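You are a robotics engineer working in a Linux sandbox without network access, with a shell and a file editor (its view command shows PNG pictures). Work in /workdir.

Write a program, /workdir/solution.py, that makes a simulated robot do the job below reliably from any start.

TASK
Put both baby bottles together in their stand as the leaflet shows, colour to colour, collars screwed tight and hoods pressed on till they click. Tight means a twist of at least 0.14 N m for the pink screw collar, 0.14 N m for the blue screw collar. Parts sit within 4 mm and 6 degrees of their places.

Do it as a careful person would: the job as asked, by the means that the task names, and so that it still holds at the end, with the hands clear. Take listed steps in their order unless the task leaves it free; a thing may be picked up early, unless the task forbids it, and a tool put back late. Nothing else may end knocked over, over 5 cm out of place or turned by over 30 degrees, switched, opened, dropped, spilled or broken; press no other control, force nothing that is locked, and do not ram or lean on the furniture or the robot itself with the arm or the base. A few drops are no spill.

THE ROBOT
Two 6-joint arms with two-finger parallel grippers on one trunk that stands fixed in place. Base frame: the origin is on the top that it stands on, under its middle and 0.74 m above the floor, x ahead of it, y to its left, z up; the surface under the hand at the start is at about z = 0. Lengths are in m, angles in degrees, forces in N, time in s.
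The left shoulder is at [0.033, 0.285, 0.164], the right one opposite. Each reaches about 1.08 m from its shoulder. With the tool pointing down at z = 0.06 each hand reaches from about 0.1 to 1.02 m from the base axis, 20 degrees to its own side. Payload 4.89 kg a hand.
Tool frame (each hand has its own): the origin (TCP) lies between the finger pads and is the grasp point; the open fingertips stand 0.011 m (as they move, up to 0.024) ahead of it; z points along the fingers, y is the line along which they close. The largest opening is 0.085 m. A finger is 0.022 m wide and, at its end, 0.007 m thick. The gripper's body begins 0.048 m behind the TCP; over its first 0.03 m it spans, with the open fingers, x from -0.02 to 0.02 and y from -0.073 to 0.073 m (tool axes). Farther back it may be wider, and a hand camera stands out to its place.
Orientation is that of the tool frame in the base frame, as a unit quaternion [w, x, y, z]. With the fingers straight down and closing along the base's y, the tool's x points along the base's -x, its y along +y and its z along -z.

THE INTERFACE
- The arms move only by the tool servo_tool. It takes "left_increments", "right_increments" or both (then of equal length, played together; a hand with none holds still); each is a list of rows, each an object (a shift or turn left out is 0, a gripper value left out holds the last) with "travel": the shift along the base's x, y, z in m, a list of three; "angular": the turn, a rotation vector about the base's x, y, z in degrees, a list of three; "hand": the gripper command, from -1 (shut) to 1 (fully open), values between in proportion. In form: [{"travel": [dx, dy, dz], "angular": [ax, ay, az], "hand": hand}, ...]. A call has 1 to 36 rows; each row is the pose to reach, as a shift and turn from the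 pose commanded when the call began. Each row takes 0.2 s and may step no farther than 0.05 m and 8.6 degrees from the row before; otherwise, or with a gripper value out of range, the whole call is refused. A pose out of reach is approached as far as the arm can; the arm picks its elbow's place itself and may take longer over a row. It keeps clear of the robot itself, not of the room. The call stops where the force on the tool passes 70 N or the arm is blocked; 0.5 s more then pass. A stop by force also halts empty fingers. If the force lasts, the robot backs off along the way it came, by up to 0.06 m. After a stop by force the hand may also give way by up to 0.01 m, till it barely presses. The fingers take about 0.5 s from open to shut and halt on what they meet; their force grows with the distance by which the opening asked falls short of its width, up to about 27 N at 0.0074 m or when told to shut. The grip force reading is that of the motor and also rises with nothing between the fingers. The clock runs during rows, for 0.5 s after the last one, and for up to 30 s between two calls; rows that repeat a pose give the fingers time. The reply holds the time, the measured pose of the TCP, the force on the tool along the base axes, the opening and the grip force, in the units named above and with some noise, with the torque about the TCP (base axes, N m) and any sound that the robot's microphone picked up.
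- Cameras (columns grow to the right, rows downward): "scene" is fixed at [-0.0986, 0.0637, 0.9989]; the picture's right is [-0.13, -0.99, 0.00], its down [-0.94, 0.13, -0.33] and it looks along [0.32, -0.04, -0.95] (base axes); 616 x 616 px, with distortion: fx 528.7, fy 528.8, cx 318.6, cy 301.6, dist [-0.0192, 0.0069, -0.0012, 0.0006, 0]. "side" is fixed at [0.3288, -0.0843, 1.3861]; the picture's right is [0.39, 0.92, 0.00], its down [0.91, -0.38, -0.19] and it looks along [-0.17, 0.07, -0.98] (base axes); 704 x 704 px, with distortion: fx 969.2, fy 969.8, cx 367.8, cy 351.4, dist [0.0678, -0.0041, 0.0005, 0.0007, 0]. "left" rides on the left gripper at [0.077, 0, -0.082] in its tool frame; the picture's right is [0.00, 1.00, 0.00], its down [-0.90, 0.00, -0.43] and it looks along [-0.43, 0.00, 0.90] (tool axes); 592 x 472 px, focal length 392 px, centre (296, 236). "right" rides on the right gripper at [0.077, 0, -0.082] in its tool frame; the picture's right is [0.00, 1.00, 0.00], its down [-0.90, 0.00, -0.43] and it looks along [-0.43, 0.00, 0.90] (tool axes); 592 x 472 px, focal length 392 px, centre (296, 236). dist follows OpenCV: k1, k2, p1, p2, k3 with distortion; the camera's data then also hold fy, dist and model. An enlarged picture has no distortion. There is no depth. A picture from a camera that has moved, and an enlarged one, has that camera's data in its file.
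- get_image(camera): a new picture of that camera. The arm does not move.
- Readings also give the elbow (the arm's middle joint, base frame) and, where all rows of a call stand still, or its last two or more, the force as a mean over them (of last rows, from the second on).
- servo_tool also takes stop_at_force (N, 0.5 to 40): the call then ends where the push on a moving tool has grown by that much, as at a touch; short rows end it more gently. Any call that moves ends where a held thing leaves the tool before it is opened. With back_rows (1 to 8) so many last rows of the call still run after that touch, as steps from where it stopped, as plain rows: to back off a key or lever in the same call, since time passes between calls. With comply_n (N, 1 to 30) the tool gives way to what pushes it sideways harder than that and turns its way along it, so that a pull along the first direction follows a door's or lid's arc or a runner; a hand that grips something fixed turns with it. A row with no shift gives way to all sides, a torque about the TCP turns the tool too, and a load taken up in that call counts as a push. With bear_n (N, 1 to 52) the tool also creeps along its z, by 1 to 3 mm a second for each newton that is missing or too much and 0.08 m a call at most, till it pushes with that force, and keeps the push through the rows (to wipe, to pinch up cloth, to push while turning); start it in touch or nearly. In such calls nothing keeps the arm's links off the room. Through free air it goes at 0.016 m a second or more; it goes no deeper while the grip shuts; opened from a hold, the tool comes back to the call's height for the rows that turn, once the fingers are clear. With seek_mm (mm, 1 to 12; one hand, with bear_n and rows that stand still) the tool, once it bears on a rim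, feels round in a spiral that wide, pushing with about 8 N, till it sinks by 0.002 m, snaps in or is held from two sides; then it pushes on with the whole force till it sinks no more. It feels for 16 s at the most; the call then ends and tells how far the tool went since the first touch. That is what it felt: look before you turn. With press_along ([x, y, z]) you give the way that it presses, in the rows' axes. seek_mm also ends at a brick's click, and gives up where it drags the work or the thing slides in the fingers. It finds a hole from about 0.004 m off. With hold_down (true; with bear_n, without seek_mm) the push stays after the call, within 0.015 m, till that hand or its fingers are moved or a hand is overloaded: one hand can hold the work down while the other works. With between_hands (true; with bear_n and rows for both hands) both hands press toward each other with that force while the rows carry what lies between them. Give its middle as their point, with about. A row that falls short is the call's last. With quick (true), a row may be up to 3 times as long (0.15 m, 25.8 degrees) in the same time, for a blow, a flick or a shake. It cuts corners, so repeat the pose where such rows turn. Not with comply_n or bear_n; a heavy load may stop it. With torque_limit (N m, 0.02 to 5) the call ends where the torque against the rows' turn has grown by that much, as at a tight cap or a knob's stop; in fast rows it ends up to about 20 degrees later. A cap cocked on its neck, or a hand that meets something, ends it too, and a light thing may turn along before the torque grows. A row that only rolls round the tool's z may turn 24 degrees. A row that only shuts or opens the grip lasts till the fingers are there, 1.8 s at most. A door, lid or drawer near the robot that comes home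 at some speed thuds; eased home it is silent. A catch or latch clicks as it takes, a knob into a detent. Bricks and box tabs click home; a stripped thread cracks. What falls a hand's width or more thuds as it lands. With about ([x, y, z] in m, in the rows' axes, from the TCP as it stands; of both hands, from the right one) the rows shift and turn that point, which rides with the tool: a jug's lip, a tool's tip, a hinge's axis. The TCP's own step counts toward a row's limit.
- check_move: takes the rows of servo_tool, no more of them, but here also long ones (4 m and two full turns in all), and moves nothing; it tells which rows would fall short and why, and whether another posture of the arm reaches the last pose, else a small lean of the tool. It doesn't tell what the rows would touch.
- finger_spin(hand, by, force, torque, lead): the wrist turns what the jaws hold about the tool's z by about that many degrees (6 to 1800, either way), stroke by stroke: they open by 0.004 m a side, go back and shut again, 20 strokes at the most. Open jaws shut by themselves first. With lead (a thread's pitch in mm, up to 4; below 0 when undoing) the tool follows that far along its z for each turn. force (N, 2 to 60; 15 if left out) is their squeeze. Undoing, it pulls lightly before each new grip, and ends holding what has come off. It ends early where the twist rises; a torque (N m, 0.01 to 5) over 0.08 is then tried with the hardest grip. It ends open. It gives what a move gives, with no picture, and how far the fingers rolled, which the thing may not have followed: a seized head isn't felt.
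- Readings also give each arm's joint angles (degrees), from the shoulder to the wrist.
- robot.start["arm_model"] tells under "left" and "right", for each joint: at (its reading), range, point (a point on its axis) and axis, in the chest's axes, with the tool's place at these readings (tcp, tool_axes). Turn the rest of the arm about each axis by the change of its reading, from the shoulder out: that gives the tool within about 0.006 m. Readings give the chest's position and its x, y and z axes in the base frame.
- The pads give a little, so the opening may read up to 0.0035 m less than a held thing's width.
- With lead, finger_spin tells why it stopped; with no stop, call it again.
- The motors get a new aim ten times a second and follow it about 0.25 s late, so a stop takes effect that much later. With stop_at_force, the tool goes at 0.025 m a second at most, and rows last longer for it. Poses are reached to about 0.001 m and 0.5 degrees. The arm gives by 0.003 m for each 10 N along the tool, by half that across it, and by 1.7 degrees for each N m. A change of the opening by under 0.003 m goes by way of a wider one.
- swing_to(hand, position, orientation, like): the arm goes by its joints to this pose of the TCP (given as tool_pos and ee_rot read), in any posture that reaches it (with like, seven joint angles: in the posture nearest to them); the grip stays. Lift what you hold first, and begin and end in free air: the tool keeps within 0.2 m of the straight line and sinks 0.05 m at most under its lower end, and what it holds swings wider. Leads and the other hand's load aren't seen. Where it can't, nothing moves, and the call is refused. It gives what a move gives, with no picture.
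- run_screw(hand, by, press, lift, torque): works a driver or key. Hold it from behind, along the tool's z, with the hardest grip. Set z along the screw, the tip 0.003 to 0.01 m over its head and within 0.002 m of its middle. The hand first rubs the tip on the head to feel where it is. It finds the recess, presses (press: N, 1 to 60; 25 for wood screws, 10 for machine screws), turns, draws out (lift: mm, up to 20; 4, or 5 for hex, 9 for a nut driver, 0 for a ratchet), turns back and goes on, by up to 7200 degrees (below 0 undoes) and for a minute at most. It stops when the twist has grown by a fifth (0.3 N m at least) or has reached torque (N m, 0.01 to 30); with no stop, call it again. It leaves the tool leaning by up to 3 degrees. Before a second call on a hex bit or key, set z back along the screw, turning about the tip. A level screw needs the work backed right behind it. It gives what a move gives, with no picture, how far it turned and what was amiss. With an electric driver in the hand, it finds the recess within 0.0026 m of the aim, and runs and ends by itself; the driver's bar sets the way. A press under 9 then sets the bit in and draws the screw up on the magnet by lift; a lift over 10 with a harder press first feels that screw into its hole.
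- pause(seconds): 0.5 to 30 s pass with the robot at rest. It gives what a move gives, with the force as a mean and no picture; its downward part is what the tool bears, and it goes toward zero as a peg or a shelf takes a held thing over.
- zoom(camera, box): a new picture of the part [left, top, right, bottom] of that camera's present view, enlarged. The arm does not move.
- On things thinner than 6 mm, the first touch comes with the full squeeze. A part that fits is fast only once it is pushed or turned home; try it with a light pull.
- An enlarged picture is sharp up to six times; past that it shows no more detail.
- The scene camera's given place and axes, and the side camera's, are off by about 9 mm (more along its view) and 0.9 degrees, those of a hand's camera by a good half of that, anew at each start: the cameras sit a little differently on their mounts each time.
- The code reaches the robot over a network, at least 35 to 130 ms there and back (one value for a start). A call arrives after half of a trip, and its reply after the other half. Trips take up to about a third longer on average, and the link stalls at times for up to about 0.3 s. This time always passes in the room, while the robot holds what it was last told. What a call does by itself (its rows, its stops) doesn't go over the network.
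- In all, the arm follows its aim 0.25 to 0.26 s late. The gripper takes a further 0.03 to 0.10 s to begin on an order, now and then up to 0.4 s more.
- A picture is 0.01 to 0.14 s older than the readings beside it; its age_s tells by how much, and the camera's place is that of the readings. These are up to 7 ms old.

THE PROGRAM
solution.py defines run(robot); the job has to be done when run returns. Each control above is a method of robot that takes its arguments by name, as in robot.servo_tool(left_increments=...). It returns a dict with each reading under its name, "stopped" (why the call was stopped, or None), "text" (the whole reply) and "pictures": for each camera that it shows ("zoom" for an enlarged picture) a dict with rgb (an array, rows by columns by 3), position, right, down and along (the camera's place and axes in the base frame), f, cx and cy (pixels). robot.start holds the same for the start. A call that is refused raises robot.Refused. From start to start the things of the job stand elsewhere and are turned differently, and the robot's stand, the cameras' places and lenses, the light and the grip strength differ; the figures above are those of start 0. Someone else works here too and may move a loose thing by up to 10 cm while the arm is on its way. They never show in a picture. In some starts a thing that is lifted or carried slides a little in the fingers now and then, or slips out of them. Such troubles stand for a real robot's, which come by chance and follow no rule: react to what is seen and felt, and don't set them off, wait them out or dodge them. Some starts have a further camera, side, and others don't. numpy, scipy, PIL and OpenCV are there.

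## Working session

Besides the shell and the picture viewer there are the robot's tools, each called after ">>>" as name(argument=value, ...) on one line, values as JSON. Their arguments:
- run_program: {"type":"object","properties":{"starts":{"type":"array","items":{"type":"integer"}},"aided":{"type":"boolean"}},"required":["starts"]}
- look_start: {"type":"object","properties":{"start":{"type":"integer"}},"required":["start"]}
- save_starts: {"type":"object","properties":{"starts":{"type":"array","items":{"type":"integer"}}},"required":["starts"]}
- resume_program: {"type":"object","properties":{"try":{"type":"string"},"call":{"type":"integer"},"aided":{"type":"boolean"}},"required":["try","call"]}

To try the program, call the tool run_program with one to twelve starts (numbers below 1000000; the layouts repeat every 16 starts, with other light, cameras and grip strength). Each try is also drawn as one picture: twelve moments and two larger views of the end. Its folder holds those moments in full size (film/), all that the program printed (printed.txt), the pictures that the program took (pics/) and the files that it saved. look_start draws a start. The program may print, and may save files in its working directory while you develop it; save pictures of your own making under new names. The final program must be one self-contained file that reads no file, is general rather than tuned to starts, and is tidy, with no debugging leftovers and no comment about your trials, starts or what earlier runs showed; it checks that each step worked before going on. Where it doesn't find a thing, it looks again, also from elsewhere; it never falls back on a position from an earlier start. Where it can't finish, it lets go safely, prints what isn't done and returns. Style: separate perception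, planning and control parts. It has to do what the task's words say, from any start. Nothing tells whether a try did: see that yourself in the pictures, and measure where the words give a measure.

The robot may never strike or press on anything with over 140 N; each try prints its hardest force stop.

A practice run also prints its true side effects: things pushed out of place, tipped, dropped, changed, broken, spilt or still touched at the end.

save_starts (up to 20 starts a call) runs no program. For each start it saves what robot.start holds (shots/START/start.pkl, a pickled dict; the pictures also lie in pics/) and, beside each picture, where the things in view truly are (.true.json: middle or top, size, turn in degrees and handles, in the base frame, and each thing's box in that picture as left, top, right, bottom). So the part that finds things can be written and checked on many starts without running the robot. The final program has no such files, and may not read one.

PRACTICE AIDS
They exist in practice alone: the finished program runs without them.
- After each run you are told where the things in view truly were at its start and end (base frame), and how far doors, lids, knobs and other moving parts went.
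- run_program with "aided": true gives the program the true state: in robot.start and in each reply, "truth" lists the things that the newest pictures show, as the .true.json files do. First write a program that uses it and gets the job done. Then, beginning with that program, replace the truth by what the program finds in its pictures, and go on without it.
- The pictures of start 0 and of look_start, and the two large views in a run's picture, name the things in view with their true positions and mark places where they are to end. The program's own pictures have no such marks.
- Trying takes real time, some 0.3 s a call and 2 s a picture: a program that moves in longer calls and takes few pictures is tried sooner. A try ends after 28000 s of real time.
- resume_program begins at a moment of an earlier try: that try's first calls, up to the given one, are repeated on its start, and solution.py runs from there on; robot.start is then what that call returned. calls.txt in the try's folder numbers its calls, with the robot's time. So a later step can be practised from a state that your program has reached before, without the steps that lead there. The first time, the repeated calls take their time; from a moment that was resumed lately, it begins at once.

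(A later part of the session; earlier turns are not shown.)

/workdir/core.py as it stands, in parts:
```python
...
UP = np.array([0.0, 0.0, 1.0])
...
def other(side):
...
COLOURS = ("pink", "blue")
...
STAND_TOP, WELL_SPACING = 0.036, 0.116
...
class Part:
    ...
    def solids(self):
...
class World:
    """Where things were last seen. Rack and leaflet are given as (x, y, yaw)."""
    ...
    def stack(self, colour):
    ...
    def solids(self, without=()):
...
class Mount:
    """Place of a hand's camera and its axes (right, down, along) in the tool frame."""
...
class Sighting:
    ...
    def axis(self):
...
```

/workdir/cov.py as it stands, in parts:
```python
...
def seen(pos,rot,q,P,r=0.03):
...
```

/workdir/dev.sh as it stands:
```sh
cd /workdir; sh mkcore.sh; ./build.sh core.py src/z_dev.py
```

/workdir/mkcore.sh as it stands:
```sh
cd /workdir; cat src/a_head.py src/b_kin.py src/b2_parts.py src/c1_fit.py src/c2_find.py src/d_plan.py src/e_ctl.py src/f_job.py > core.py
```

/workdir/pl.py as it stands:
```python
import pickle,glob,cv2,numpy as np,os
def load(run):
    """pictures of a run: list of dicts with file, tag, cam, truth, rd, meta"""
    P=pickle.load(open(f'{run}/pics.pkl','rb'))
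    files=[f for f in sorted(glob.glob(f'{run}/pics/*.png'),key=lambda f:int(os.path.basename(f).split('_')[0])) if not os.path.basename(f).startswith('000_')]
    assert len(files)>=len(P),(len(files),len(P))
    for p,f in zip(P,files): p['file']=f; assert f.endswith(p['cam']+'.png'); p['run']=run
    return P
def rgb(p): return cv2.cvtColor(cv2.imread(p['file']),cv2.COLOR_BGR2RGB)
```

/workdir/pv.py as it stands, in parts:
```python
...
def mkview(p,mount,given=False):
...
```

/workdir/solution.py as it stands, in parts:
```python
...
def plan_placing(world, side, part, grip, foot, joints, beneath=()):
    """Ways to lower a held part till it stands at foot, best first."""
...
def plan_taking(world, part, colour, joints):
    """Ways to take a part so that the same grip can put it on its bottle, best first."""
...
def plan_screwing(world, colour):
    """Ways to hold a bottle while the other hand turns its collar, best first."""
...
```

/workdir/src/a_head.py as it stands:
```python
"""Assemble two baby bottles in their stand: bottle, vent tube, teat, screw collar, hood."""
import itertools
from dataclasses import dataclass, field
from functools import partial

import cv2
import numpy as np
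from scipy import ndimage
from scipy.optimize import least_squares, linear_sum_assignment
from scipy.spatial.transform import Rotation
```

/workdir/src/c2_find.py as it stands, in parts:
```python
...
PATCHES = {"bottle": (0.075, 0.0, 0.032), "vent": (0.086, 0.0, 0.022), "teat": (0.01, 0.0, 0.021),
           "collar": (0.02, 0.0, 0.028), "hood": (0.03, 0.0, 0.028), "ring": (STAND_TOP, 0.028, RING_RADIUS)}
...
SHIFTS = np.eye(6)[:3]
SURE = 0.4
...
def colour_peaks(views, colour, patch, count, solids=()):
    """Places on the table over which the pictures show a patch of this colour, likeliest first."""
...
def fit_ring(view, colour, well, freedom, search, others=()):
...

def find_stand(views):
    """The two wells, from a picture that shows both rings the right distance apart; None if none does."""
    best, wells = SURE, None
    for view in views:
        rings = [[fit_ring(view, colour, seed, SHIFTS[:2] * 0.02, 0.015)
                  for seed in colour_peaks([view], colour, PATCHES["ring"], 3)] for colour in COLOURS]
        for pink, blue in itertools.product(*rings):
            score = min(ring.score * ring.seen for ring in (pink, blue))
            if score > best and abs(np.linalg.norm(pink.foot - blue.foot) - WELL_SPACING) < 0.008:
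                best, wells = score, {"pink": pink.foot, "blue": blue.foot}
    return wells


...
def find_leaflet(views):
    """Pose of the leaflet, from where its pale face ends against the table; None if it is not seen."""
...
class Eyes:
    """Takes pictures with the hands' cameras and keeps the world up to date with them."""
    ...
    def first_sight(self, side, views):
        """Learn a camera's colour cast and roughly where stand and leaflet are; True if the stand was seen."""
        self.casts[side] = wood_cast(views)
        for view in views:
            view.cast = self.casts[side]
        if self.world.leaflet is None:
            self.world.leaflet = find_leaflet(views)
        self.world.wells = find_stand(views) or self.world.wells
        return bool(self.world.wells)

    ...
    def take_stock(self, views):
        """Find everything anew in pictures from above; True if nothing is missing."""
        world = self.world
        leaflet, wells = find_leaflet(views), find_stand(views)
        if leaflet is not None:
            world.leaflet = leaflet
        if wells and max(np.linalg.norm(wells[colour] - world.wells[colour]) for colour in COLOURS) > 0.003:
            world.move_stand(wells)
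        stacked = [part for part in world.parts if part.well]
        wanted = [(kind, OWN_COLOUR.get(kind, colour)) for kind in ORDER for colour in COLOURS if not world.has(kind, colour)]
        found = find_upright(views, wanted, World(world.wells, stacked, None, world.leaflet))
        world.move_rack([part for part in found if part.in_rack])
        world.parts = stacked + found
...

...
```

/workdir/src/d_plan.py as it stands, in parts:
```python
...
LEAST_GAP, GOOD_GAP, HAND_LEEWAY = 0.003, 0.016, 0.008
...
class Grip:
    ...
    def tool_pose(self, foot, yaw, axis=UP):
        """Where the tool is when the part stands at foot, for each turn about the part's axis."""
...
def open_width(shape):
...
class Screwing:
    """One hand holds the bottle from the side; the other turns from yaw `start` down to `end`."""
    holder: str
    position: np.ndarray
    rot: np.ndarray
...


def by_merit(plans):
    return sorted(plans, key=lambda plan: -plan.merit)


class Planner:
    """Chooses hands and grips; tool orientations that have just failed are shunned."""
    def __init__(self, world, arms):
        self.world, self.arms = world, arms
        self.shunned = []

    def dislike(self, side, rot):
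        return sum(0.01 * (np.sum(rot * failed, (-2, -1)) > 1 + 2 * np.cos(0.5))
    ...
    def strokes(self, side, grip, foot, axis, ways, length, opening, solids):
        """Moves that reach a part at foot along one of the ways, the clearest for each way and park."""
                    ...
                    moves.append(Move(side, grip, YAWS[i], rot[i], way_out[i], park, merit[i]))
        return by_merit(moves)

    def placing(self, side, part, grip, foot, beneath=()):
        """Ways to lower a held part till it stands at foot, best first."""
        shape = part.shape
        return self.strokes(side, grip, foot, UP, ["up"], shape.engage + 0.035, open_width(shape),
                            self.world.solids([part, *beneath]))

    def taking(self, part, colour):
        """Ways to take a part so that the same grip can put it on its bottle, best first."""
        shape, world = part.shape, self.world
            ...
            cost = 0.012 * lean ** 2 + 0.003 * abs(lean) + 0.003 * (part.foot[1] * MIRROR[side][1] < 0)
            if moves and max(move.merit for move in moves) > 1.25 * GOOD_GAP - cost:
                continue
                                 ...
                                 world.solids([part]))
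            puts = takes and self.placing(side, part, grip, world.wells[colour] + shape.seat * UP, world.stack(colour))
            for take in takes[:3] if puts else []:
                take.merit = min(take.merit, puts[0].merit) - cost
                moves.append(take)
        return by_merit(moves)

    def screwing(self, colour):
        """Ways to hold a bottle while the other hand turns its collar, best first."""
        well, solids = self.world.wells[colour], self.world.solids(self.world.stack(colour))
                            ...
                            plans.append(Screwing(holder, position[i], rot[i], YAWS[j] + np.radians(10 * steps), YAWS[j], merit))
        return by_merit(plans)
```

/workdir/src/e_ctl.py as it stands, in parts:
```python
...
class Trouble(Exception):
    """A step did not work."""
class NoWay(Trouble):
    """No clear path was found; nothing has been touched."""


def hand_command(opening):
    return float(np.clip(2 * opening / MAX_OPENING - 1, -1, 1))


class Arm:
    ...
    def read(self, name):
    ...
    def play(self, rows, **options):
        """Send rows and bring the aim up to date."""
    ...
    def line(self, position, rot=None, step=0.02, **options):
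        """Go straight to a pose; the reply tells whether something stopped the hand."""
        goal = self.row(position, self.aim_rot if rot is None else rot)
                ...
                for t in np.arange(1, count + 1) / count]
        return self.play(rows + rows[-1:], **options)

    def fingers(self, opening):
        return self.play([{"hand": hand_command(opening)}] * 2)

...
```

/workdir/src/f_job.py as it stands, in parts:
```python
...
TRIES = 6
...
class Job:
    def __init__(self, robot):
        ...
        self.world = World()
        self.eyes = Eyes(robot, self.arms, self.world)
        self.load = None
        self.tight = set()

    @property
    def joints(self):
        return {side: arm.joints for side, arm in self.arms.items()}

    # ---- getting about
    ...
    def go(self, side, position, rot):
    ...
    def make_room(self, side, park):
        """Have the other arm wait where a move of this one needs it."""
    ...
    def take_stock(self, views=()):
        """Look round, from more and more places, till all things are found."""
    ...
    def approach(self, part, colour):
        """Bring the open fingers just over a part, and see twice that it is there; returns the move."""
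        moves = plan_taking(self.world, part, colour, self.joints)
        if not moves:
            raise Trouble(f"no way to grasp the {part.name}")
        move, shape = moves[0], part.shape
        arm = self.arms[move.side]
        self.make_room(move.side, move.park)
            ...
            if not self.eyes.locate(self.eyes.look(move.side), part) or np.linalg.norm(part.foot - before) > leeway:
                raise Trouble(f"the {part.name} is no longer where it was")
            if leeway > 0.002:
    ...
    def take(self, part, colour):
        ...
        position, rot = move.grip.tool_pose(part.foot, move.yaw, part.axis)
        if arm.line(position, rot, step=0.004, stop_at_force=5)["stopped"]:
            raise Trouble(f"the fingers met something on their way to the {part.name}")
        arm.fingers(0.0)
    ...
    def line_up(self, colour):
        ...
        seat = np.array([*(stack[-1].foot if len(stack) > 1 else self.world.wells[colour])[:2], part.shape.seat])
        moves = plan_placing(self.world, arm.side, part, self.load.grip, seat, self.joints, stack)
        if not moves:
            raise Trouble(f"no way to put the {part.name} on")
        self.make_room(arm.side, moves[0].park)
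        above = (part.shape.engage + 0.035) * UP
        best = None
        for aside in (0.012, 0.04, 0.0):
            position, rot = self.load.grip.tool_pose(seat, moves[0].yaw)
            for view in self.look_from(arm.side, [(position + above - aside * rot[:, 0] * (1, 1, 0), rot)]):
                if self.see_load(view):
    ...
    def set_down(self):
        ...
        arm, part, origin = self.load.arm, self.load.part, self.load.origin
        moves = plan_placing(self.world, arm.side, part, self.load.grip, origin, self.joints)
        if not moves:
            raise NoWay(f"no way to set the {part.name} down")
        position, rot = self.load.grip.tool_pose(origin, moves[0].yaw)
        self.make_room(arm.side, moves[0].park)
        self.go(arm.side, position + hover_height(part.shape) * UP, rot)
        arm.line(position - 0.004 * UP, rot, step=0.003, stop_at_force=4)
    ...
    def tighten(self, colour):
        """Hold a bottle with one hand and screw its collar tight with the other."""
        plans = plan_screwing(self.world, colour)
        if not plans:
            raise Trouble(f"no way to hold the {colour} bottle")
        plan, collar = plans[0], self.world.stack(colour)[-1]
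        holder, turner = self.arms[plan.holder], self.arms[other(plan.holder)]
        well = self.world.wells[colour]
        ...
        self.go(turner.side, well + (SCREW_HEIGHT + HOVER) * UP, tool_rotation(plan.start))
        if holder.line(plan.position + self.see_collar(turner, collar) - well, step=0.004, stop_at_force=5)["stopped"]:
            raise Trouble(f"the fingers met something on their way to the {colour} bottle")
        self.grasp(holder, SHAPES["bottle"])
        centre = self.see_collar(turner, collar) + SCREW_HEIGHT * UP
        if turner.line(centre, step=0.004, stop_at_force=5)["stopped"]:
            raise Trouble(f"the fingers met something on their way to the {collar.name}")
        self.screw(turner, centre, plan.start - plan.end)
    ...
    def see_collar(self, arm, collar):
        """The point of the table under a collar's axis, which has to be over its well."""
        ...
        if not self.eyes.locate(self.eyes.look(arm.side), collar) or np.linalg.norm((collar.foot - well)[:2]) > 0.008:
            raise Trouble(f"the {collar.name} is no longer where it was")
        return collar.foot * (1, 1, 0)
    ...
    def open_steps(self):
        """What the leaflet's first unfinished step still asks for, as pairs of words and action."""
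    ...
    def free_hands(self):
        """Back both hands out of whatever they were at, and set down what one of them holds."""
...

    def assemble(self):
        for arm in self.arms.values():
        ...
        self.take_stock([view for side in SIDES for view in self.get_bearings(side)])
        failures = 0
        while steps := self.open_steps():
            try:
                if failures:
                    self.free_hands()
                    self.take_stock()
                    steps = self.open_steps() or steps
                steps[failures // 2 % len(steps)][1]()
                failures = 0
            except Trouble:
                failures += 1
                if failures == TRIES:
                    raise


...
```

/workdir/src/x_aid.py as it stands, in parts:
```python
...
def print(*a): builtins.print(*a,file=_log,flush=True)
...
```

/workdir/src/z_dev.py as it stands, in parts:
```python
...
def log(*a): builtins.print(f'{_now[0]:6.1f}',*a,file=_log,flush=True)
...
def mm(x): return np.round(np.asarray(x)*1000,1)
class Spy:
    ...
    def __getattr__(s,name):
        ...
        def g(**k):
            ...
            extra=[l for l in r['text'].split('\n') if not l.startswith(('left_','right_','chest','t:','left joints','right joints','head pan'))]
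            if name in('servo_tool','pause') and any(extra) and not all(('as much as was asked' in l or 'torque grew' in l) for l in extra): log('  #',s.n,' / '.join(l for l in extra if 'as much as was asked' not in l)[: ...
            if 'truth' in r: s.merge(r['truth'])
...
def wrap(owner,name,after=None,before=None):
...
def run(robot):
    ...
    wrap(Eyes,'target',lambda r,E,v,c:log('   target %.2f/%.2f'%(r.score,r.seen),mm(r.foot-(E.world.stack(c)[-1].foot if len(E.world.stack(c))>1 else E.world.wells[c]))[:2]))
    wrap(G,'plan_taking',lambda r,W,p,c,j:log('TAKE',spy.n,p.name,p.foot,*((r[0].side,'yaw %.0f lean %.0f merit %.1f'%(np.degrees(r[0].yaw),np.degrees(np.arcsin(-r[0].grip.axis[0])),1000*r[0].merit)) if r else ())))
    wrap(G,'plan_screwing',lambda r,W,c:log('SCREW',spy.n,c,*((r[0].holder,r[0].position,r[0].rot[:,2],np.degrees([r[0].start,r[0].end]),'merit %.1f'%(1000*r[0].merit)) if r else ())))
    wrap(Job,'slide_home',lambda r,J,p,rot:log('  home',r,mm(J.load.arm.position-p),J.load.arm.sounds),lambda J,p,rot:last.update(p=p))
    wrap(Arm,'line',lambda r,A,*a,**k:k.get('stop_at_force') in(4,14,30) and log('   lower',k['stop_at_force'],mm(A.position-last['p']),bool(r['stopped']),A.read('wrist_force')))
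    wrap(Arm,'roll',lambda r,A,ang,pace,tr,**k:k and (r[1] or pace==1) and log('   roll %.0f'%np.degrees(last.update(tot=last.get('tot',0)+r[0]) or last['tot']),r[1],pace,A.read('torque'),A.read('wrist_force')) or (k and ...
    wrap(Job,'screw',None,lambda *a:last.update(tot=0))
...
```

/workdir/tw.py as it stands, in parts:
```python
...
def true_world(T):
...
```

```bash
cd /workdir && python3 - <<'EOF'
import re
def sub(path, pairs):
    s=open(path).read()
    for a,b in pairs:
        assert s.count(a)==1,(path,a,s.count(a))
        s=s.replace(a,b)
    open(path,'w').write(s)

sub('src/e_ctl.py',[
('''    """No clear path was found; nothing has been touched."""
''','''    """No clear path was found; nothing has been touched."""


class Moved(Trouble):
    """A thing is not where it was last seen."""
'''),
('''        """Go straight to a pose; the reply tells whether something stopped the hand."""''','''        """Go straight to a pose; True if the hand got there."""'''),
('''        return self.play(rows + rows[-1:], **options)

    def fingers(self, opening):
        return self.play(''','''        stopped = self.play(rows + rows[-1:], **options)["stopped"]
        return not stopped and np.linalg.norm(self.position - position) < 0.003

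    def fingers(self, opening):
        self.play('''),
])
sub('src/f_job.py',[
('''        self.eyes = Eyes(robot, self.arms, self.world)
        self.load = None
        self.tight = set()

    @property
    def joints(self):
        return {side: arm.joints for side, arm in self.arms.items()}
''','''        self.eyes = Eyes(robot, self.arms, self.world)
        self.planner = Planner(self.world, self.arms)
        self.load = None
        self.tight = set()
'''),
('''        moves = plan_taking(self.world, part, colour, self.joints)
        if not moves:
            raise Trouble(f"no way to grasp the {part.name}")
        move, shape = moves[0], part.shape
''','''        move, shape = self.planner.taking(part, colour), part.shape
        if not move:
            raise Trouble(f"no way to grasp the {part.name}")
'''),
('''                raise Trouble(f"the {part.name} is no longer where it was")''','''                raise Moved(f"the {part.name} is no longer where it was")'''),
('''        if arm.line(position, rot, step=0.004, stop_at_force=5)["stopped"]:
            raise Trouble(f"the fingers met something on their way to the {part.name}")''','''        if not arm.line(position, rot, step=0.004, stop_at_force=5):
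            raise Trouble(f"the fingers did not get to the {part.name}")'''),
('''        moves = plan_placing(self.world, arm.side, part, self.load.grip, seat, self.joints, stack)
        if not moves:
            raise Trouble(f"no way to put the {part.name} on")
        self.make_room(arm.side, moves[0].park)
''','''        move = self.planner.placing(arm.side, part, self.load.grip, seat, stack)
        if not move:
            raise Trouble(f"no way to put the {part.name} on")
        self.make_room(arm.side, move.park)
'''),
('''            position, rot = self.load.grip.tool_pose(seat, moves[0].yaw)
            for view''','''            position, rot = self.load.grip.tool_pose(seat, move.yaw)
            for view'''),
('''        position, rot = self.load.grip.tool_pose(seat, moves[0].yaw)
        self.go(arm.side, position + above, rot)''','''        position, rot = self.load.grip.tool_pose(seat, move.yaw)
        self.go(arm.side, position + above, rot)'''),
('''        moves = plan_placing(self.world, arm.side, part, self.load.grip, origin, self.joints)
        if not moves:
            raise NoWay(f"no way to set the {part.name} down")
        position, rot = self.load.grip.tool_pose(origin, moves[0].yaw)
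        self.make_room(arm.side, moves[0].park)
''','''        move = self.planner.placing(arm.side, part, self.load.grip, origin)
        if not move:
            raise NoWay(f"no way to set the {part.name} down")
        position, rot = self.load.grip.tool_pose(origin, move.yaw)
        self.make_room(arm.side, move.park)
'''),
('''        plans = plan_screwing(self.world, colour)
        if not plans:
            raise Trouble(f"no way to hold the {colour} bottle")
        plan, collar = plans[0], self.world.stack(colour)[-1]
''','''        plan, collar = self.planner.screwing(colour), self.world.stack(colour)[-1]
        if not plan:
            raise Trouble(f"no way to hold the {colour} bottle")
'''),
('''        if holder.line(plan.position + self.see_collar(turner, collar) - well, step=0.004, stop_at_force=5)["stopped"]:
            raise Trouble(f"the fingers met something on their way to the {colour} bottle")''','''        if not holder.line(plan.position + self.see_collar(turner, collar) - well, step=0.004, stop_at_force=5):
            raise Trouble(f"the fingers did not get to the {colour} bottle")'''),
('''        if turner.line(centre, step=0.004, stop_at_force=5)["stopped"]:
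            raise Trouble(f"the fingers met something on their way to the {collar.name}")''','''        if not turner.line(centre, step=0.004, stop_at_force=5):
            raise Trouble(f"the fingers did not get to the {collar.name}")'''),
('''            raise Trouble(f"the {collar.name} is no longer where it was")''','''            raise Moved(f"the {collar.name} is no longer where it was")'''),
('''        failures = 0
        while steps := self.open_steps():
            try:
                if failures:
                    self.free_hands()
                    self.take_stock()
                    steps = self.open_steps() or steps
                steps[failures // 2 % len(steps)][1]()
                failures = 0
            except Trouble:
                failures += 1
                if failures == TRIES:
                    raise
''','''        troubles = []
        while steps := self.open_steps():
            try:
                if troubles:
                    self.recover(troubles[-1])
                    steps = self.open_steps() or steps
                steps[len(troubles) // 2 % len(steps)][1]()
                self.planner.forget()
                troubles = []
            except Trouble as trouble:
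                troubles.append(trouble)
                if len(troubles) == TRIES:
                    raise
'''),
('''    def assemble(self):''','''    def recover(self, trouble):
        """Get ready for another try, in another way unless a thing had merely been moved."""
        if not isinstance(trouble, Moved):
            self.planner.shun_last()
        self.free_hands()
        if not isinstance(trouble, NoWay):
            self.take_stock()

    def assemble(self):'''),
])
sub('src/d_plan.py',[
('''def by_merit(plans):
    return sorted(plans, key=lambda plan: -plan.merit)
''','''def best_of(plans):
    return max(plans, key=lambda plan: plan.merit, default=None)
'''),
('''        self.shunned = []

''','''        self.chosen, self.shunned = [], []

    def choose(self, plans):
        plan = best_of(plans)
        self.chosen = [(plan.side, plan.rot)] if plan else []
        return plan

    def shun_last(self):
        self.chosen, self.shunned = [], self.shunned + self.chosen

    def forget(self):
        self.chosen, self.shunned = [], []

'''),
('''        return by_merit(moves)

    def placing(self, side, part, grip, foot, beneath=()):
        """Ways to lower a held part till it stands at foot, best first."""
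        shape = part.shape
        return self.strokes(side, grip, foot, UP, ["up"], shape.engage + 0.035, open_width(shape),
                            self.world.solids([part, *beneath]))

    def taking(self, part, colour):
        """Ways to take a part so that the same grip can put it on its bottle, best first."""''','''        return moves

    def lowerings(self, side, part, grip, foot, beneath):
        shape = part.shape
        return self.strokes(side, grip, foot, UP, ["up"], shape.engage + 0.035, open_width(shape),
                            self.world.solids([part, *beneath]))

    def placing(self, side, part, grip, foot, beneath=()):
        """The best way to lower a held part till it stands at foot."""
        return self.choose(self.lowerings(side, part, grip, foot, beneath))

    def taking(self, part, colour):
        """The best way to take a part so that the same grip can put it on its bottle."""'''),
('''            if moves and max(move.merit for move in moves) > 1.25 * GOOD_GAP - cost:''','''            if moves and best_of(moves).merit > 1.25 * GOOD_GAP - cost:'''),
('''            puts = takes and self.placing(side, part, grip, world.wells[colour] + shape.seat * UP, world.stack(colour))
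            for take in takes[:3] if puts else []:
                take.merit = min(take.merit, puts[0].merit) - cost
                moves.append(take)
        return by_merit(moves)

    def screwing(self, colour):
        """Ways to hold a bottle while the other hand turns its collar, best first."""''','''            puts = takes and self.lowerings(side, part, grip, world.wells[colour] + shape.seat * UP, world.stack(colour))
            if puts:
                take = best_of(takes)
                take.merit = min(take.merit, best_of(puts).merit) - cost
                moves.append(take)
        return self.choose(moves)

    def screwing(self, colour):
        """The best way to hold a bottle while the other hand turns its collar."""'''),
('''        return by_merit(plans)''','''        return self.choose(plans)'''),
('''    """One hand holds the bottle from the side; the other turns from yaw `start` down to `end`."""
    holder: str''','''    """The hand on this side holds the bottle; the other turns from yaw `start` down to `end`."""
    side: str'''),
])
sub('src/f_job.py',[('self.arms[plan.holder], self.arms[other(plan.holder)]','self.arms[plan.side], self.arms[other(plan.side)]')])

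sub('src/c2_find.py',[
('''def find_stand(views):
    """The two wells, from a picture that shows both rings the right distance apart; None if none does."""
    best, wells = SURE, None
    for view in views:
        rings = [[fit_ring(view, colour, seed, SHIFTS[:2] * 0.02, 0.015)
                  for seed in colour_peaks([view], colour, PATCHES["ring"], 3)] for colour in COLOURS]
        for pink, blue in itertools.product(*rings):
            score = min(ring.score * ring.seen for ring in (pink, blue))
            if score > best and abs(np.linalg.norm(pink.foot - blue.foot) - WELL_SPACING) < 0.008:
                best, wells = score, {"pink": pink.foot, "blue": blue.foot}
    return wells
''','''def find_stand(views, world):
    """The two wells, where the pictures best show both rings the right distance apart; None if they do not."""
    guesses = [world.wells] if world.wells else []
    for view in views:
        rings = [[fit_ring(view, colour, seed, SHIFTS[:2] * 0.02, 0.015)
                  for seed in colour_peaks([view], colour, PATCHES["ring"], 3)] for colour in COLOURS]
        guesses += [{"pink": pink.foot, "blue": blue.foot} for pink, blue in itertools.product(*rings)
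                    if min(pink.weight, blue.weight) > SURE
                    and abs(np.linalg.norm(pink.foot - blue.foot) - WELL_SPACING) < 0.008]

    def support(wells):
        stacked = [replace(part, foot=part.foot + wells[part.well] - world.wells[part.well])
                   for part in world.parts if part.well]
        return min(sum(fit_ring(view, colour, wells[colour], SHIFTS[:2] * 0.002, 0.004, stacked).weight ** 2
                       for view in views) for colour in COLOURS)

    return max(guesses, key=support, default=None)
'''),
('find_stand(views) or self.world.wells','find_stand(views, World()) or self.world.wells'),
('find_leaflet(views), find_stand(views)','find_leaflet(views), find_stand(views, world)'),
('if wells and max(','if max('),
])
sub('src/a_head.py',[('import dataclass, field','import dataclass, field, replace')])
s=open('src/c2_find.py').read().rstrip('\n')+'\n\n\n'; open('src/c2_find.py','w').write(s)
sub('src/z_dev.py',[
('''    wrap(G,'plan_taking',lambda r,W,p,c,j:log('TAKE',spy.n,p.name,p.foot,*((r[0].side,'yaw %.0f lean %.0f merit %.1f'%(np.degrees(r[0].yaw),np.degrees(np.arcsin(-r[0].grip.axis[0])),1000*r[0].merit)) if r else ())))
    wrap(G,'plan_screwing',lambda r,W,c:log('SCREW',spy.n,c,*((r[0].holder,r[0].position,r[0].rot[:,2],np.degrees([r[0].start,r[0].end]),'merit %.1f'%(1000*r[0].merit)) if r else ())))
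''','''    wrap(Planner,'taking',lambda r,W,p,c:log('TAKE',spy.n,p.name,p.foot,*((r.side,'yaw %.0f lean %.0f merit %.1f'%(np.degrees(r.yaw),np.degrees(np.arcsin(-r.grip.axis[0])),1000*r.merit)) if r else ())))
    wrap(Planner,'screwing',lambda r,W,c:log('SCREW',spy.n,c,*((r.side,r.position,r.rot[:,2],np.degrees([r.start,r.end]),'merit %.1f'%(1000*r.merit)) if r else ())))
    wrap(World,'move_stand',None,lambda W,w:log('STAND MOVED',mm(w['pink']-W.wells['pink']),mm(w['blue']-W.wells['blue'])))
'''),
("bool(r['stopped']),A.read('wrist_force')))\n    wrap(Arm,'roll'","not r,A.read('wrist_force')))\n    wrap(Arm,'roll'"),
("not all(('as much as was asked' in l or 'torque grew' in l) for l in extra)","not all(('as much as was asked' in l or 'torque grew' in l or 'so far' in l) for l in extra)"),
])
EOF
sh dev.sh; python3 -c "import core"; cat feas4.py; cat pv.py; ls runs | tail -12
```

```text
from tw import *
import time,sys
np.set_printoptions(precision=3,suppress=True,linewidth=200)
def pathok(W,c,m):
    h=m.holder; q=inverse(h,m.position-HOLD_APPROACH*m.rot[:,2],m.rot)
    a=any(find_path(Space(h,W.solids(),PARKS[0],0.08),PARKS[0],q,mg) for mg in (0.025,0.012,0.006))
    b=any(find_path(Space(other(h),W.solids(),q,0.078),PARKS[0],inverse(other(h),W.wells[c]+0.214*UP,tool_rotation(m.start)),mg) for mg in (0.025,0.012,0.006))
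    return a and b
for s in range(16):
    W=layout(s); PL=Planner(W,{a:type('A',(),dict(joints=PARKS[0])) for a in SIDES}); out=[]; t0=time.process_time()
    for q in W.parts: q.foot[2]=q.shape.rests
    if s==0:
        for side in SIDES:
            m=MIRROR[side]; sp=Space(side,W.solids(),PARKS[0])
            print(Body(side,np.array(PARKS)).gap_to_room(W.solids()),forward(side,PARKS[2])['tcp'],[[int(1000*sp.clearance(inverse(side,np.array([x,y,0.36])*m,tool_rotation(np.radians(a)*m[1],np.radians(l))))) for x,y,a,l in L] for L in LOOKOUTS])
    for k in ORDER:
        for c in COLOURS:
            p=min(W.loose(k,c),key=lambda p:np.linalg.norm(p.foot-W.wells[c])); m=PL.taking(p,c)
            out.append(f"{m[0].side[0]}{np.degrees(np.arcsin(-m[0].grip.axis[0])):.0f}:{m[0].merit*1000:.0f}" if m else 'NONE')
            p.foot=W.wells[c]+p.shape.seat*UP; p.well=c
        if k=='collar':
            for c in COLOURS:
                m=PL.screwing(c); ok=m and pathok(W,c,m[0]); out.append(f"[{'' if ok else 'NOPATH '}{m[0].holder[0]} {np.degrees(m[0].start-m[0].end):.0f} {m[0].merit*1000-0.03*np.degrees(m[0].start-m[0].end):.0f}]" if m else '[NONE]')
    print(s,' '.join(out),'%.0fs'%(time.process_time()-t0),flush=True)
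from tw import *
from pl import *
from mont import mont
np.set_printoptions(precision=3,suppress=True,linewidth=200)
def tool(p):
    s=p['cam']; return np.array(p['rd'][s+'_tool_pos']),Rotation.from_quat(np.roll(p['rd'][s+'_ee_rot'],-1)).as_matrix()
def nominal(p):
    m=p['meta'][p['cam']]; t,R=tool(p)
    return Mount(R.T@(np.array(m['position'])-t),Rotation.from_matrix(R.T@np.array([m['right'],m['down'],m['along']]).T).as_matrix())
def mkview(p,mount,given=False):
    m=dict(p['meta'][p['cam']],rgb=rgb(p)); t,R=tool(p)
    if given:
        a=np.arctan2(0.4305,0.9026); CR=np.array([[0,1,0],[-np.cos(a),0,-np.sin(a)],[-np.sin(a),0,np.cos(a)]]).T
        R=Rotation.from_matrix(np.array([m['right'],m['down'],m['along']]).T@CR.T).as_matrix(); t=np.array(m['position'])-R@[0.0769,0,-0.0816]
    return View(m,t,R,p['rd'][p['cam']+'_gripper_width'],mount)
def draw(v,outline_of,s,im=None,zoom=1,col=(0,0,255)):
    if im is None: im=cv2.resize(cv2.cvtColor(v.rgb,cv2.COLOR_RGB2BGR),None,fx=zoom,fy=zoom,interpolation=cv2.INTER_CUBIC)
    o=outline_of((v.origin-s.foot)@s.frame); P=s.foot+o.points@s.frame.T
    for u,ok in zip((v.project(P)+0.5)*zoom-0.5,v.shows(P)): cv2.circle(im,tuple(np.int32(np.round(np.clip(u,-99,9999)*8))),6,col if ok else (255,255,0),-1,cv2.LINE_AA,3)
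    return im
RING=Lathe([(0.038,0.0359),(0.038,0.036)])
def hit(p_v,mount,pix,z):
    o=p_v.position+p_v.rot@mount.place; r=np.c_[(pix-p_v.centre)/p_v.f,np.ones(len(pix))]@(p_v.rot@mount.axes).T
    t=(z-o[2])/r[:,2]; return o+r*t[:,None],t
def calib(P,side,given=False):
    Q=[p for p in P if p['cam']==side and p['tag']=='survey']; m0=nominal(Q[0]); W=true_world(Q[-1]['truth']); E=[]
    for p in Q:
        v=mkview(p,m0,given)
        for k,c in enumerate(COLOURS):
            s=fit_outline(v,lambda o:RING.outline(o,c),W.wells[c],np.eye(3),np.eye(6)[:3]*0.02,0.015)
            if s.score>0.6 and s.seen>0.5: E.append((v,k,s.edges))
    def res(x):
        m=m0.shifted(x[:6]); r=[]
        for v,k,e in E:
            h,t=hit(v,m,e,0.036); c=x[6:8]+(2*k-1)*0.058*np.array([np.cos(x[8]),np.sin(x[8])]); r.append((np.linalg.norm(h[:,:2]-c,axis=1)-0.038)*v.f/t)
        return np.concatenate(r+[x[:3]/0.005*2,x[3:6]/0.01*2])
    a,b=W.wells['pink'],W.wells['blue']
    x=least_squares(res,np.r_[np.zeros(6),(a+b)[:2]/2,np.arctan2(*(b-a)[1::-1])],loss='soft_l1',f_scale=0.5,x_scale=0.001).x
    return m0.shifted(x[:6])

def cast_of(P,side,m):
    out=[]
    for p in P:
        if p['cam']==side and p['tag']=='survey':
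            v=mkview(p,m); W=true_world(p['truth']); c=(W.wells['pink']+W.wells['blue'])/2+0.036*UP
            if v.shows(c): out.append(chroma(v.sample(v.project(c)+np.mgrid[-3:4,-3:4].T)).mean((0,1)))
    return np.median(out,0)-[-0.05,-0.01]
018_start0
018_start5
018_start6
018_start7
019_start16
019_start17
019_start18
019_start19
019_start20
019_start21
019_start22
019_start23
```

```bash
cd /workdir && cat > tst.py <<'EOF'
from pv import *
import sys,time,itertools
def world_of(st):
    return World(dict(st['wells']),[Part(k,c,f,a,w) for k,c,f,a,w in st['parts']],st['rack'],st['leaflet'])
def view_of(p):
    v=mkview(p,Mount(*p['state']['mount'])); v.cast=p['state']['cast']; return v
def surveys(P):
    for k,g in itertools.groupby(P,lambda p:p['tag']=='survey'):
        if k: yield list(g)
if __name__=='__main__':
  for run in sys.argv[1:]:
    for G in list(surveys(load(run)))[1:]:
        G=G[:6]; V=[view_of(p) for p in G]; W=world_of(G[0]['state']); T=true_world(G[-1]['truth']); t0=time.process_time()
        w=find_stand(V,W); w2=find_stand(V,World())
        print(run[5:],G[0]['n'],len(G),sum(bool(p.well) for p in W.parts),'known',np.concatenate([(W.wells[k]-T.wells[k])[:2] for k in COLOURS])*1000,'found',np.concatenate([(w[k]-T.wells[k])[:2] for k in COLOURS])*1000,'fresh',w2 and np.concatenate([(w2[k]-T.wells[k])[:2] for k in COLOURS])*1000,'%.1fs'%(time.process_time()-t0))
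EOF
sed -i 's/precision=3/precision=1/' pv.py; python3 tst.py runs/019_start16 runs/019_start18 runs/019_start22; sed -i 's/precision=1/precision=3/' pv.py
```

```text
019_start16 135 6 5 known [ 0.5  0.5 -0.4  0.6] found [ 0.5  0.3 -0.4  0.2] fresh [-0.1  0.  -0.5 -0.2] 3.1s
019_start16 279 6 8 known [ 0.5  2.5 -0.4  2.6] found [-0.2 -0.5 -0.9 -0.5] fresh [-0.3 -0.6 -0.9 -0.8] 2.5s
019_start16 301 6 8 known [-0.2 -0.5 -0.9 -0.5] found [-0.2 -0.5 -0.9 -0.5] fresh [ 0.7 -0.  -0.4 -0.2] 3.0s
019_start16 323 6 8 known [-0.2 -0.5 -0.9 -0.5] found [ 0.3  0.4 -0.5  0.3] fresh [ 0.3  0.4 -0.5  0.3] 2.6s
019_start16 430 6 8 known [ 28.  -12.    0.8  -1.2] found [-0.3 -0.3  0.2 -0.3] fresh [-0.3 -0.3  0.2 -0.3] 2.6s
019_start16 469 6 8 known [ 28.  -12.    0.8  -1.2] found [-0.8  0.2  0.   0.2] fresh [-0.8  0.2  0.   0.2] 2.7s
019_start16 528 6 9 known [ 28.  -12.    0.8  -1.2] found [-1.1 -0.8  0.1 -1.1] fresh [-1.1 -0.8  0.1 -1.1] 2.4s
019_start16 571 6 9 known [ 28.  -12.    0.8  -1.2] found [-1.  -0.2  0.1 -0.5] fresh [-1.  -0.2  0.1 -0.5] 3.2s
019_start16 614 6 9 known [ 28.  -12.    0.8  -1.2] found [-1.1 -0.4 -0.1 -0.6] fresh [-1.1 -0.4 -0.1 -0.6] 2.2s
019_start16 654 6 9 known [ 28.  -12.    0.8  -1.2] found [-0.7 -0.   0.4 -0.2] fresh [-0.7 -0.   0.4 -0.2] 2.4s
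019_start16 698 6 9 known [ 28.  -12.    0.8  -1.2] found [-1.2 -0.4 -0.2 -0.6] fresh [-1.  0. -0. -0.] 2.3s
019_start18 195 6 8 known [-0.5 -0.2 -0.2 -0.2] found [-0.5 -0.2 -0.2 -0.2] fresh [-0.  -1.2  0.1 -0.6] 3.1s
019_start18 223 6 8 known [-0.5 -0.2 -0.2 -0.2] found [-0.4 -0.2  0.4 -0.4] fresh [-0.4 -0.2  0.4 -0.4] 2.6s
019_start18 318 6 8 known [-0.5 -0.2 -0.2 -0.2] found [-0.4  0.1  0.5 -0. ] fresh [-0.4 -0.7 -0.2 -0.4] 2.6s
019_start18 346 6 8 known [-0.5 -0.2 -0.2 -0.2] found [-0.3 -0.3 -0.1  0.1] fresh [-0.8 -0.5 -0.4 -0.6] 2.9s
019_start18 374 6 8 known [-0.5 -0.2 -0.2 -0.2] found [-0.8 -0.7  0.2 -0.8] fresh [-0.8 -0.7  0.2 -0.8] 2.9s
019_start18 402 6 8 known [-0.5 -0.2 -0.2 -0.2] found [-1.2 -0.4 -0.6 -0.5] fresh [-1.2 -0.4 -0.6 -0.5] 2.9s
019_start18 430 6 8 known [-0.5 -0.2 -0.2 -0.2] found [-0.6  0.3  0.2  0.3] fresh [-0.6  0.3  0.2  0.3] 2.9s
019_start22 136 6 5 known [0.4 0.3 0.1 0.4] found [-0.   0.  -0.2 -0.1] fresh [-0.   0.  -0.2 -0.1] 2.6s
019_start22 289 6 8 known [0.4 0.3 0.1 0.4] found [0.4 0.3 0.1 0.3] fresh [0.4 0.3 0.1 0.3] 2.8s
019_start22 317 6 8 known [0.4 0.3 0.1 0.4] found [0.4 0.3 0.1 0.4] fresh [-0.3  0.1 -0.6  0.1] 3.1s
019_start22 346 6 8 known [0.4 0.3 0.1 0.4] found [-0.   0.1 -0.3  0.1] fresh [ 0.4 -0.3 -0.1 -0.3] 2.8s
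019_start22 375 6 8 known [0.4 0.3 0.1 0.4] found [-0.1  0.6 -0.7  0.6] fresh [-0.2  0.2 -0.5  0.2] 3.1s
019_start22 404 6 8 known [0.4 0.5 2.1 0.2] found [-0.2  0.3  0.6  0.1] fresh [-0.2  0.3  0.6  0.1] 2.8s
```

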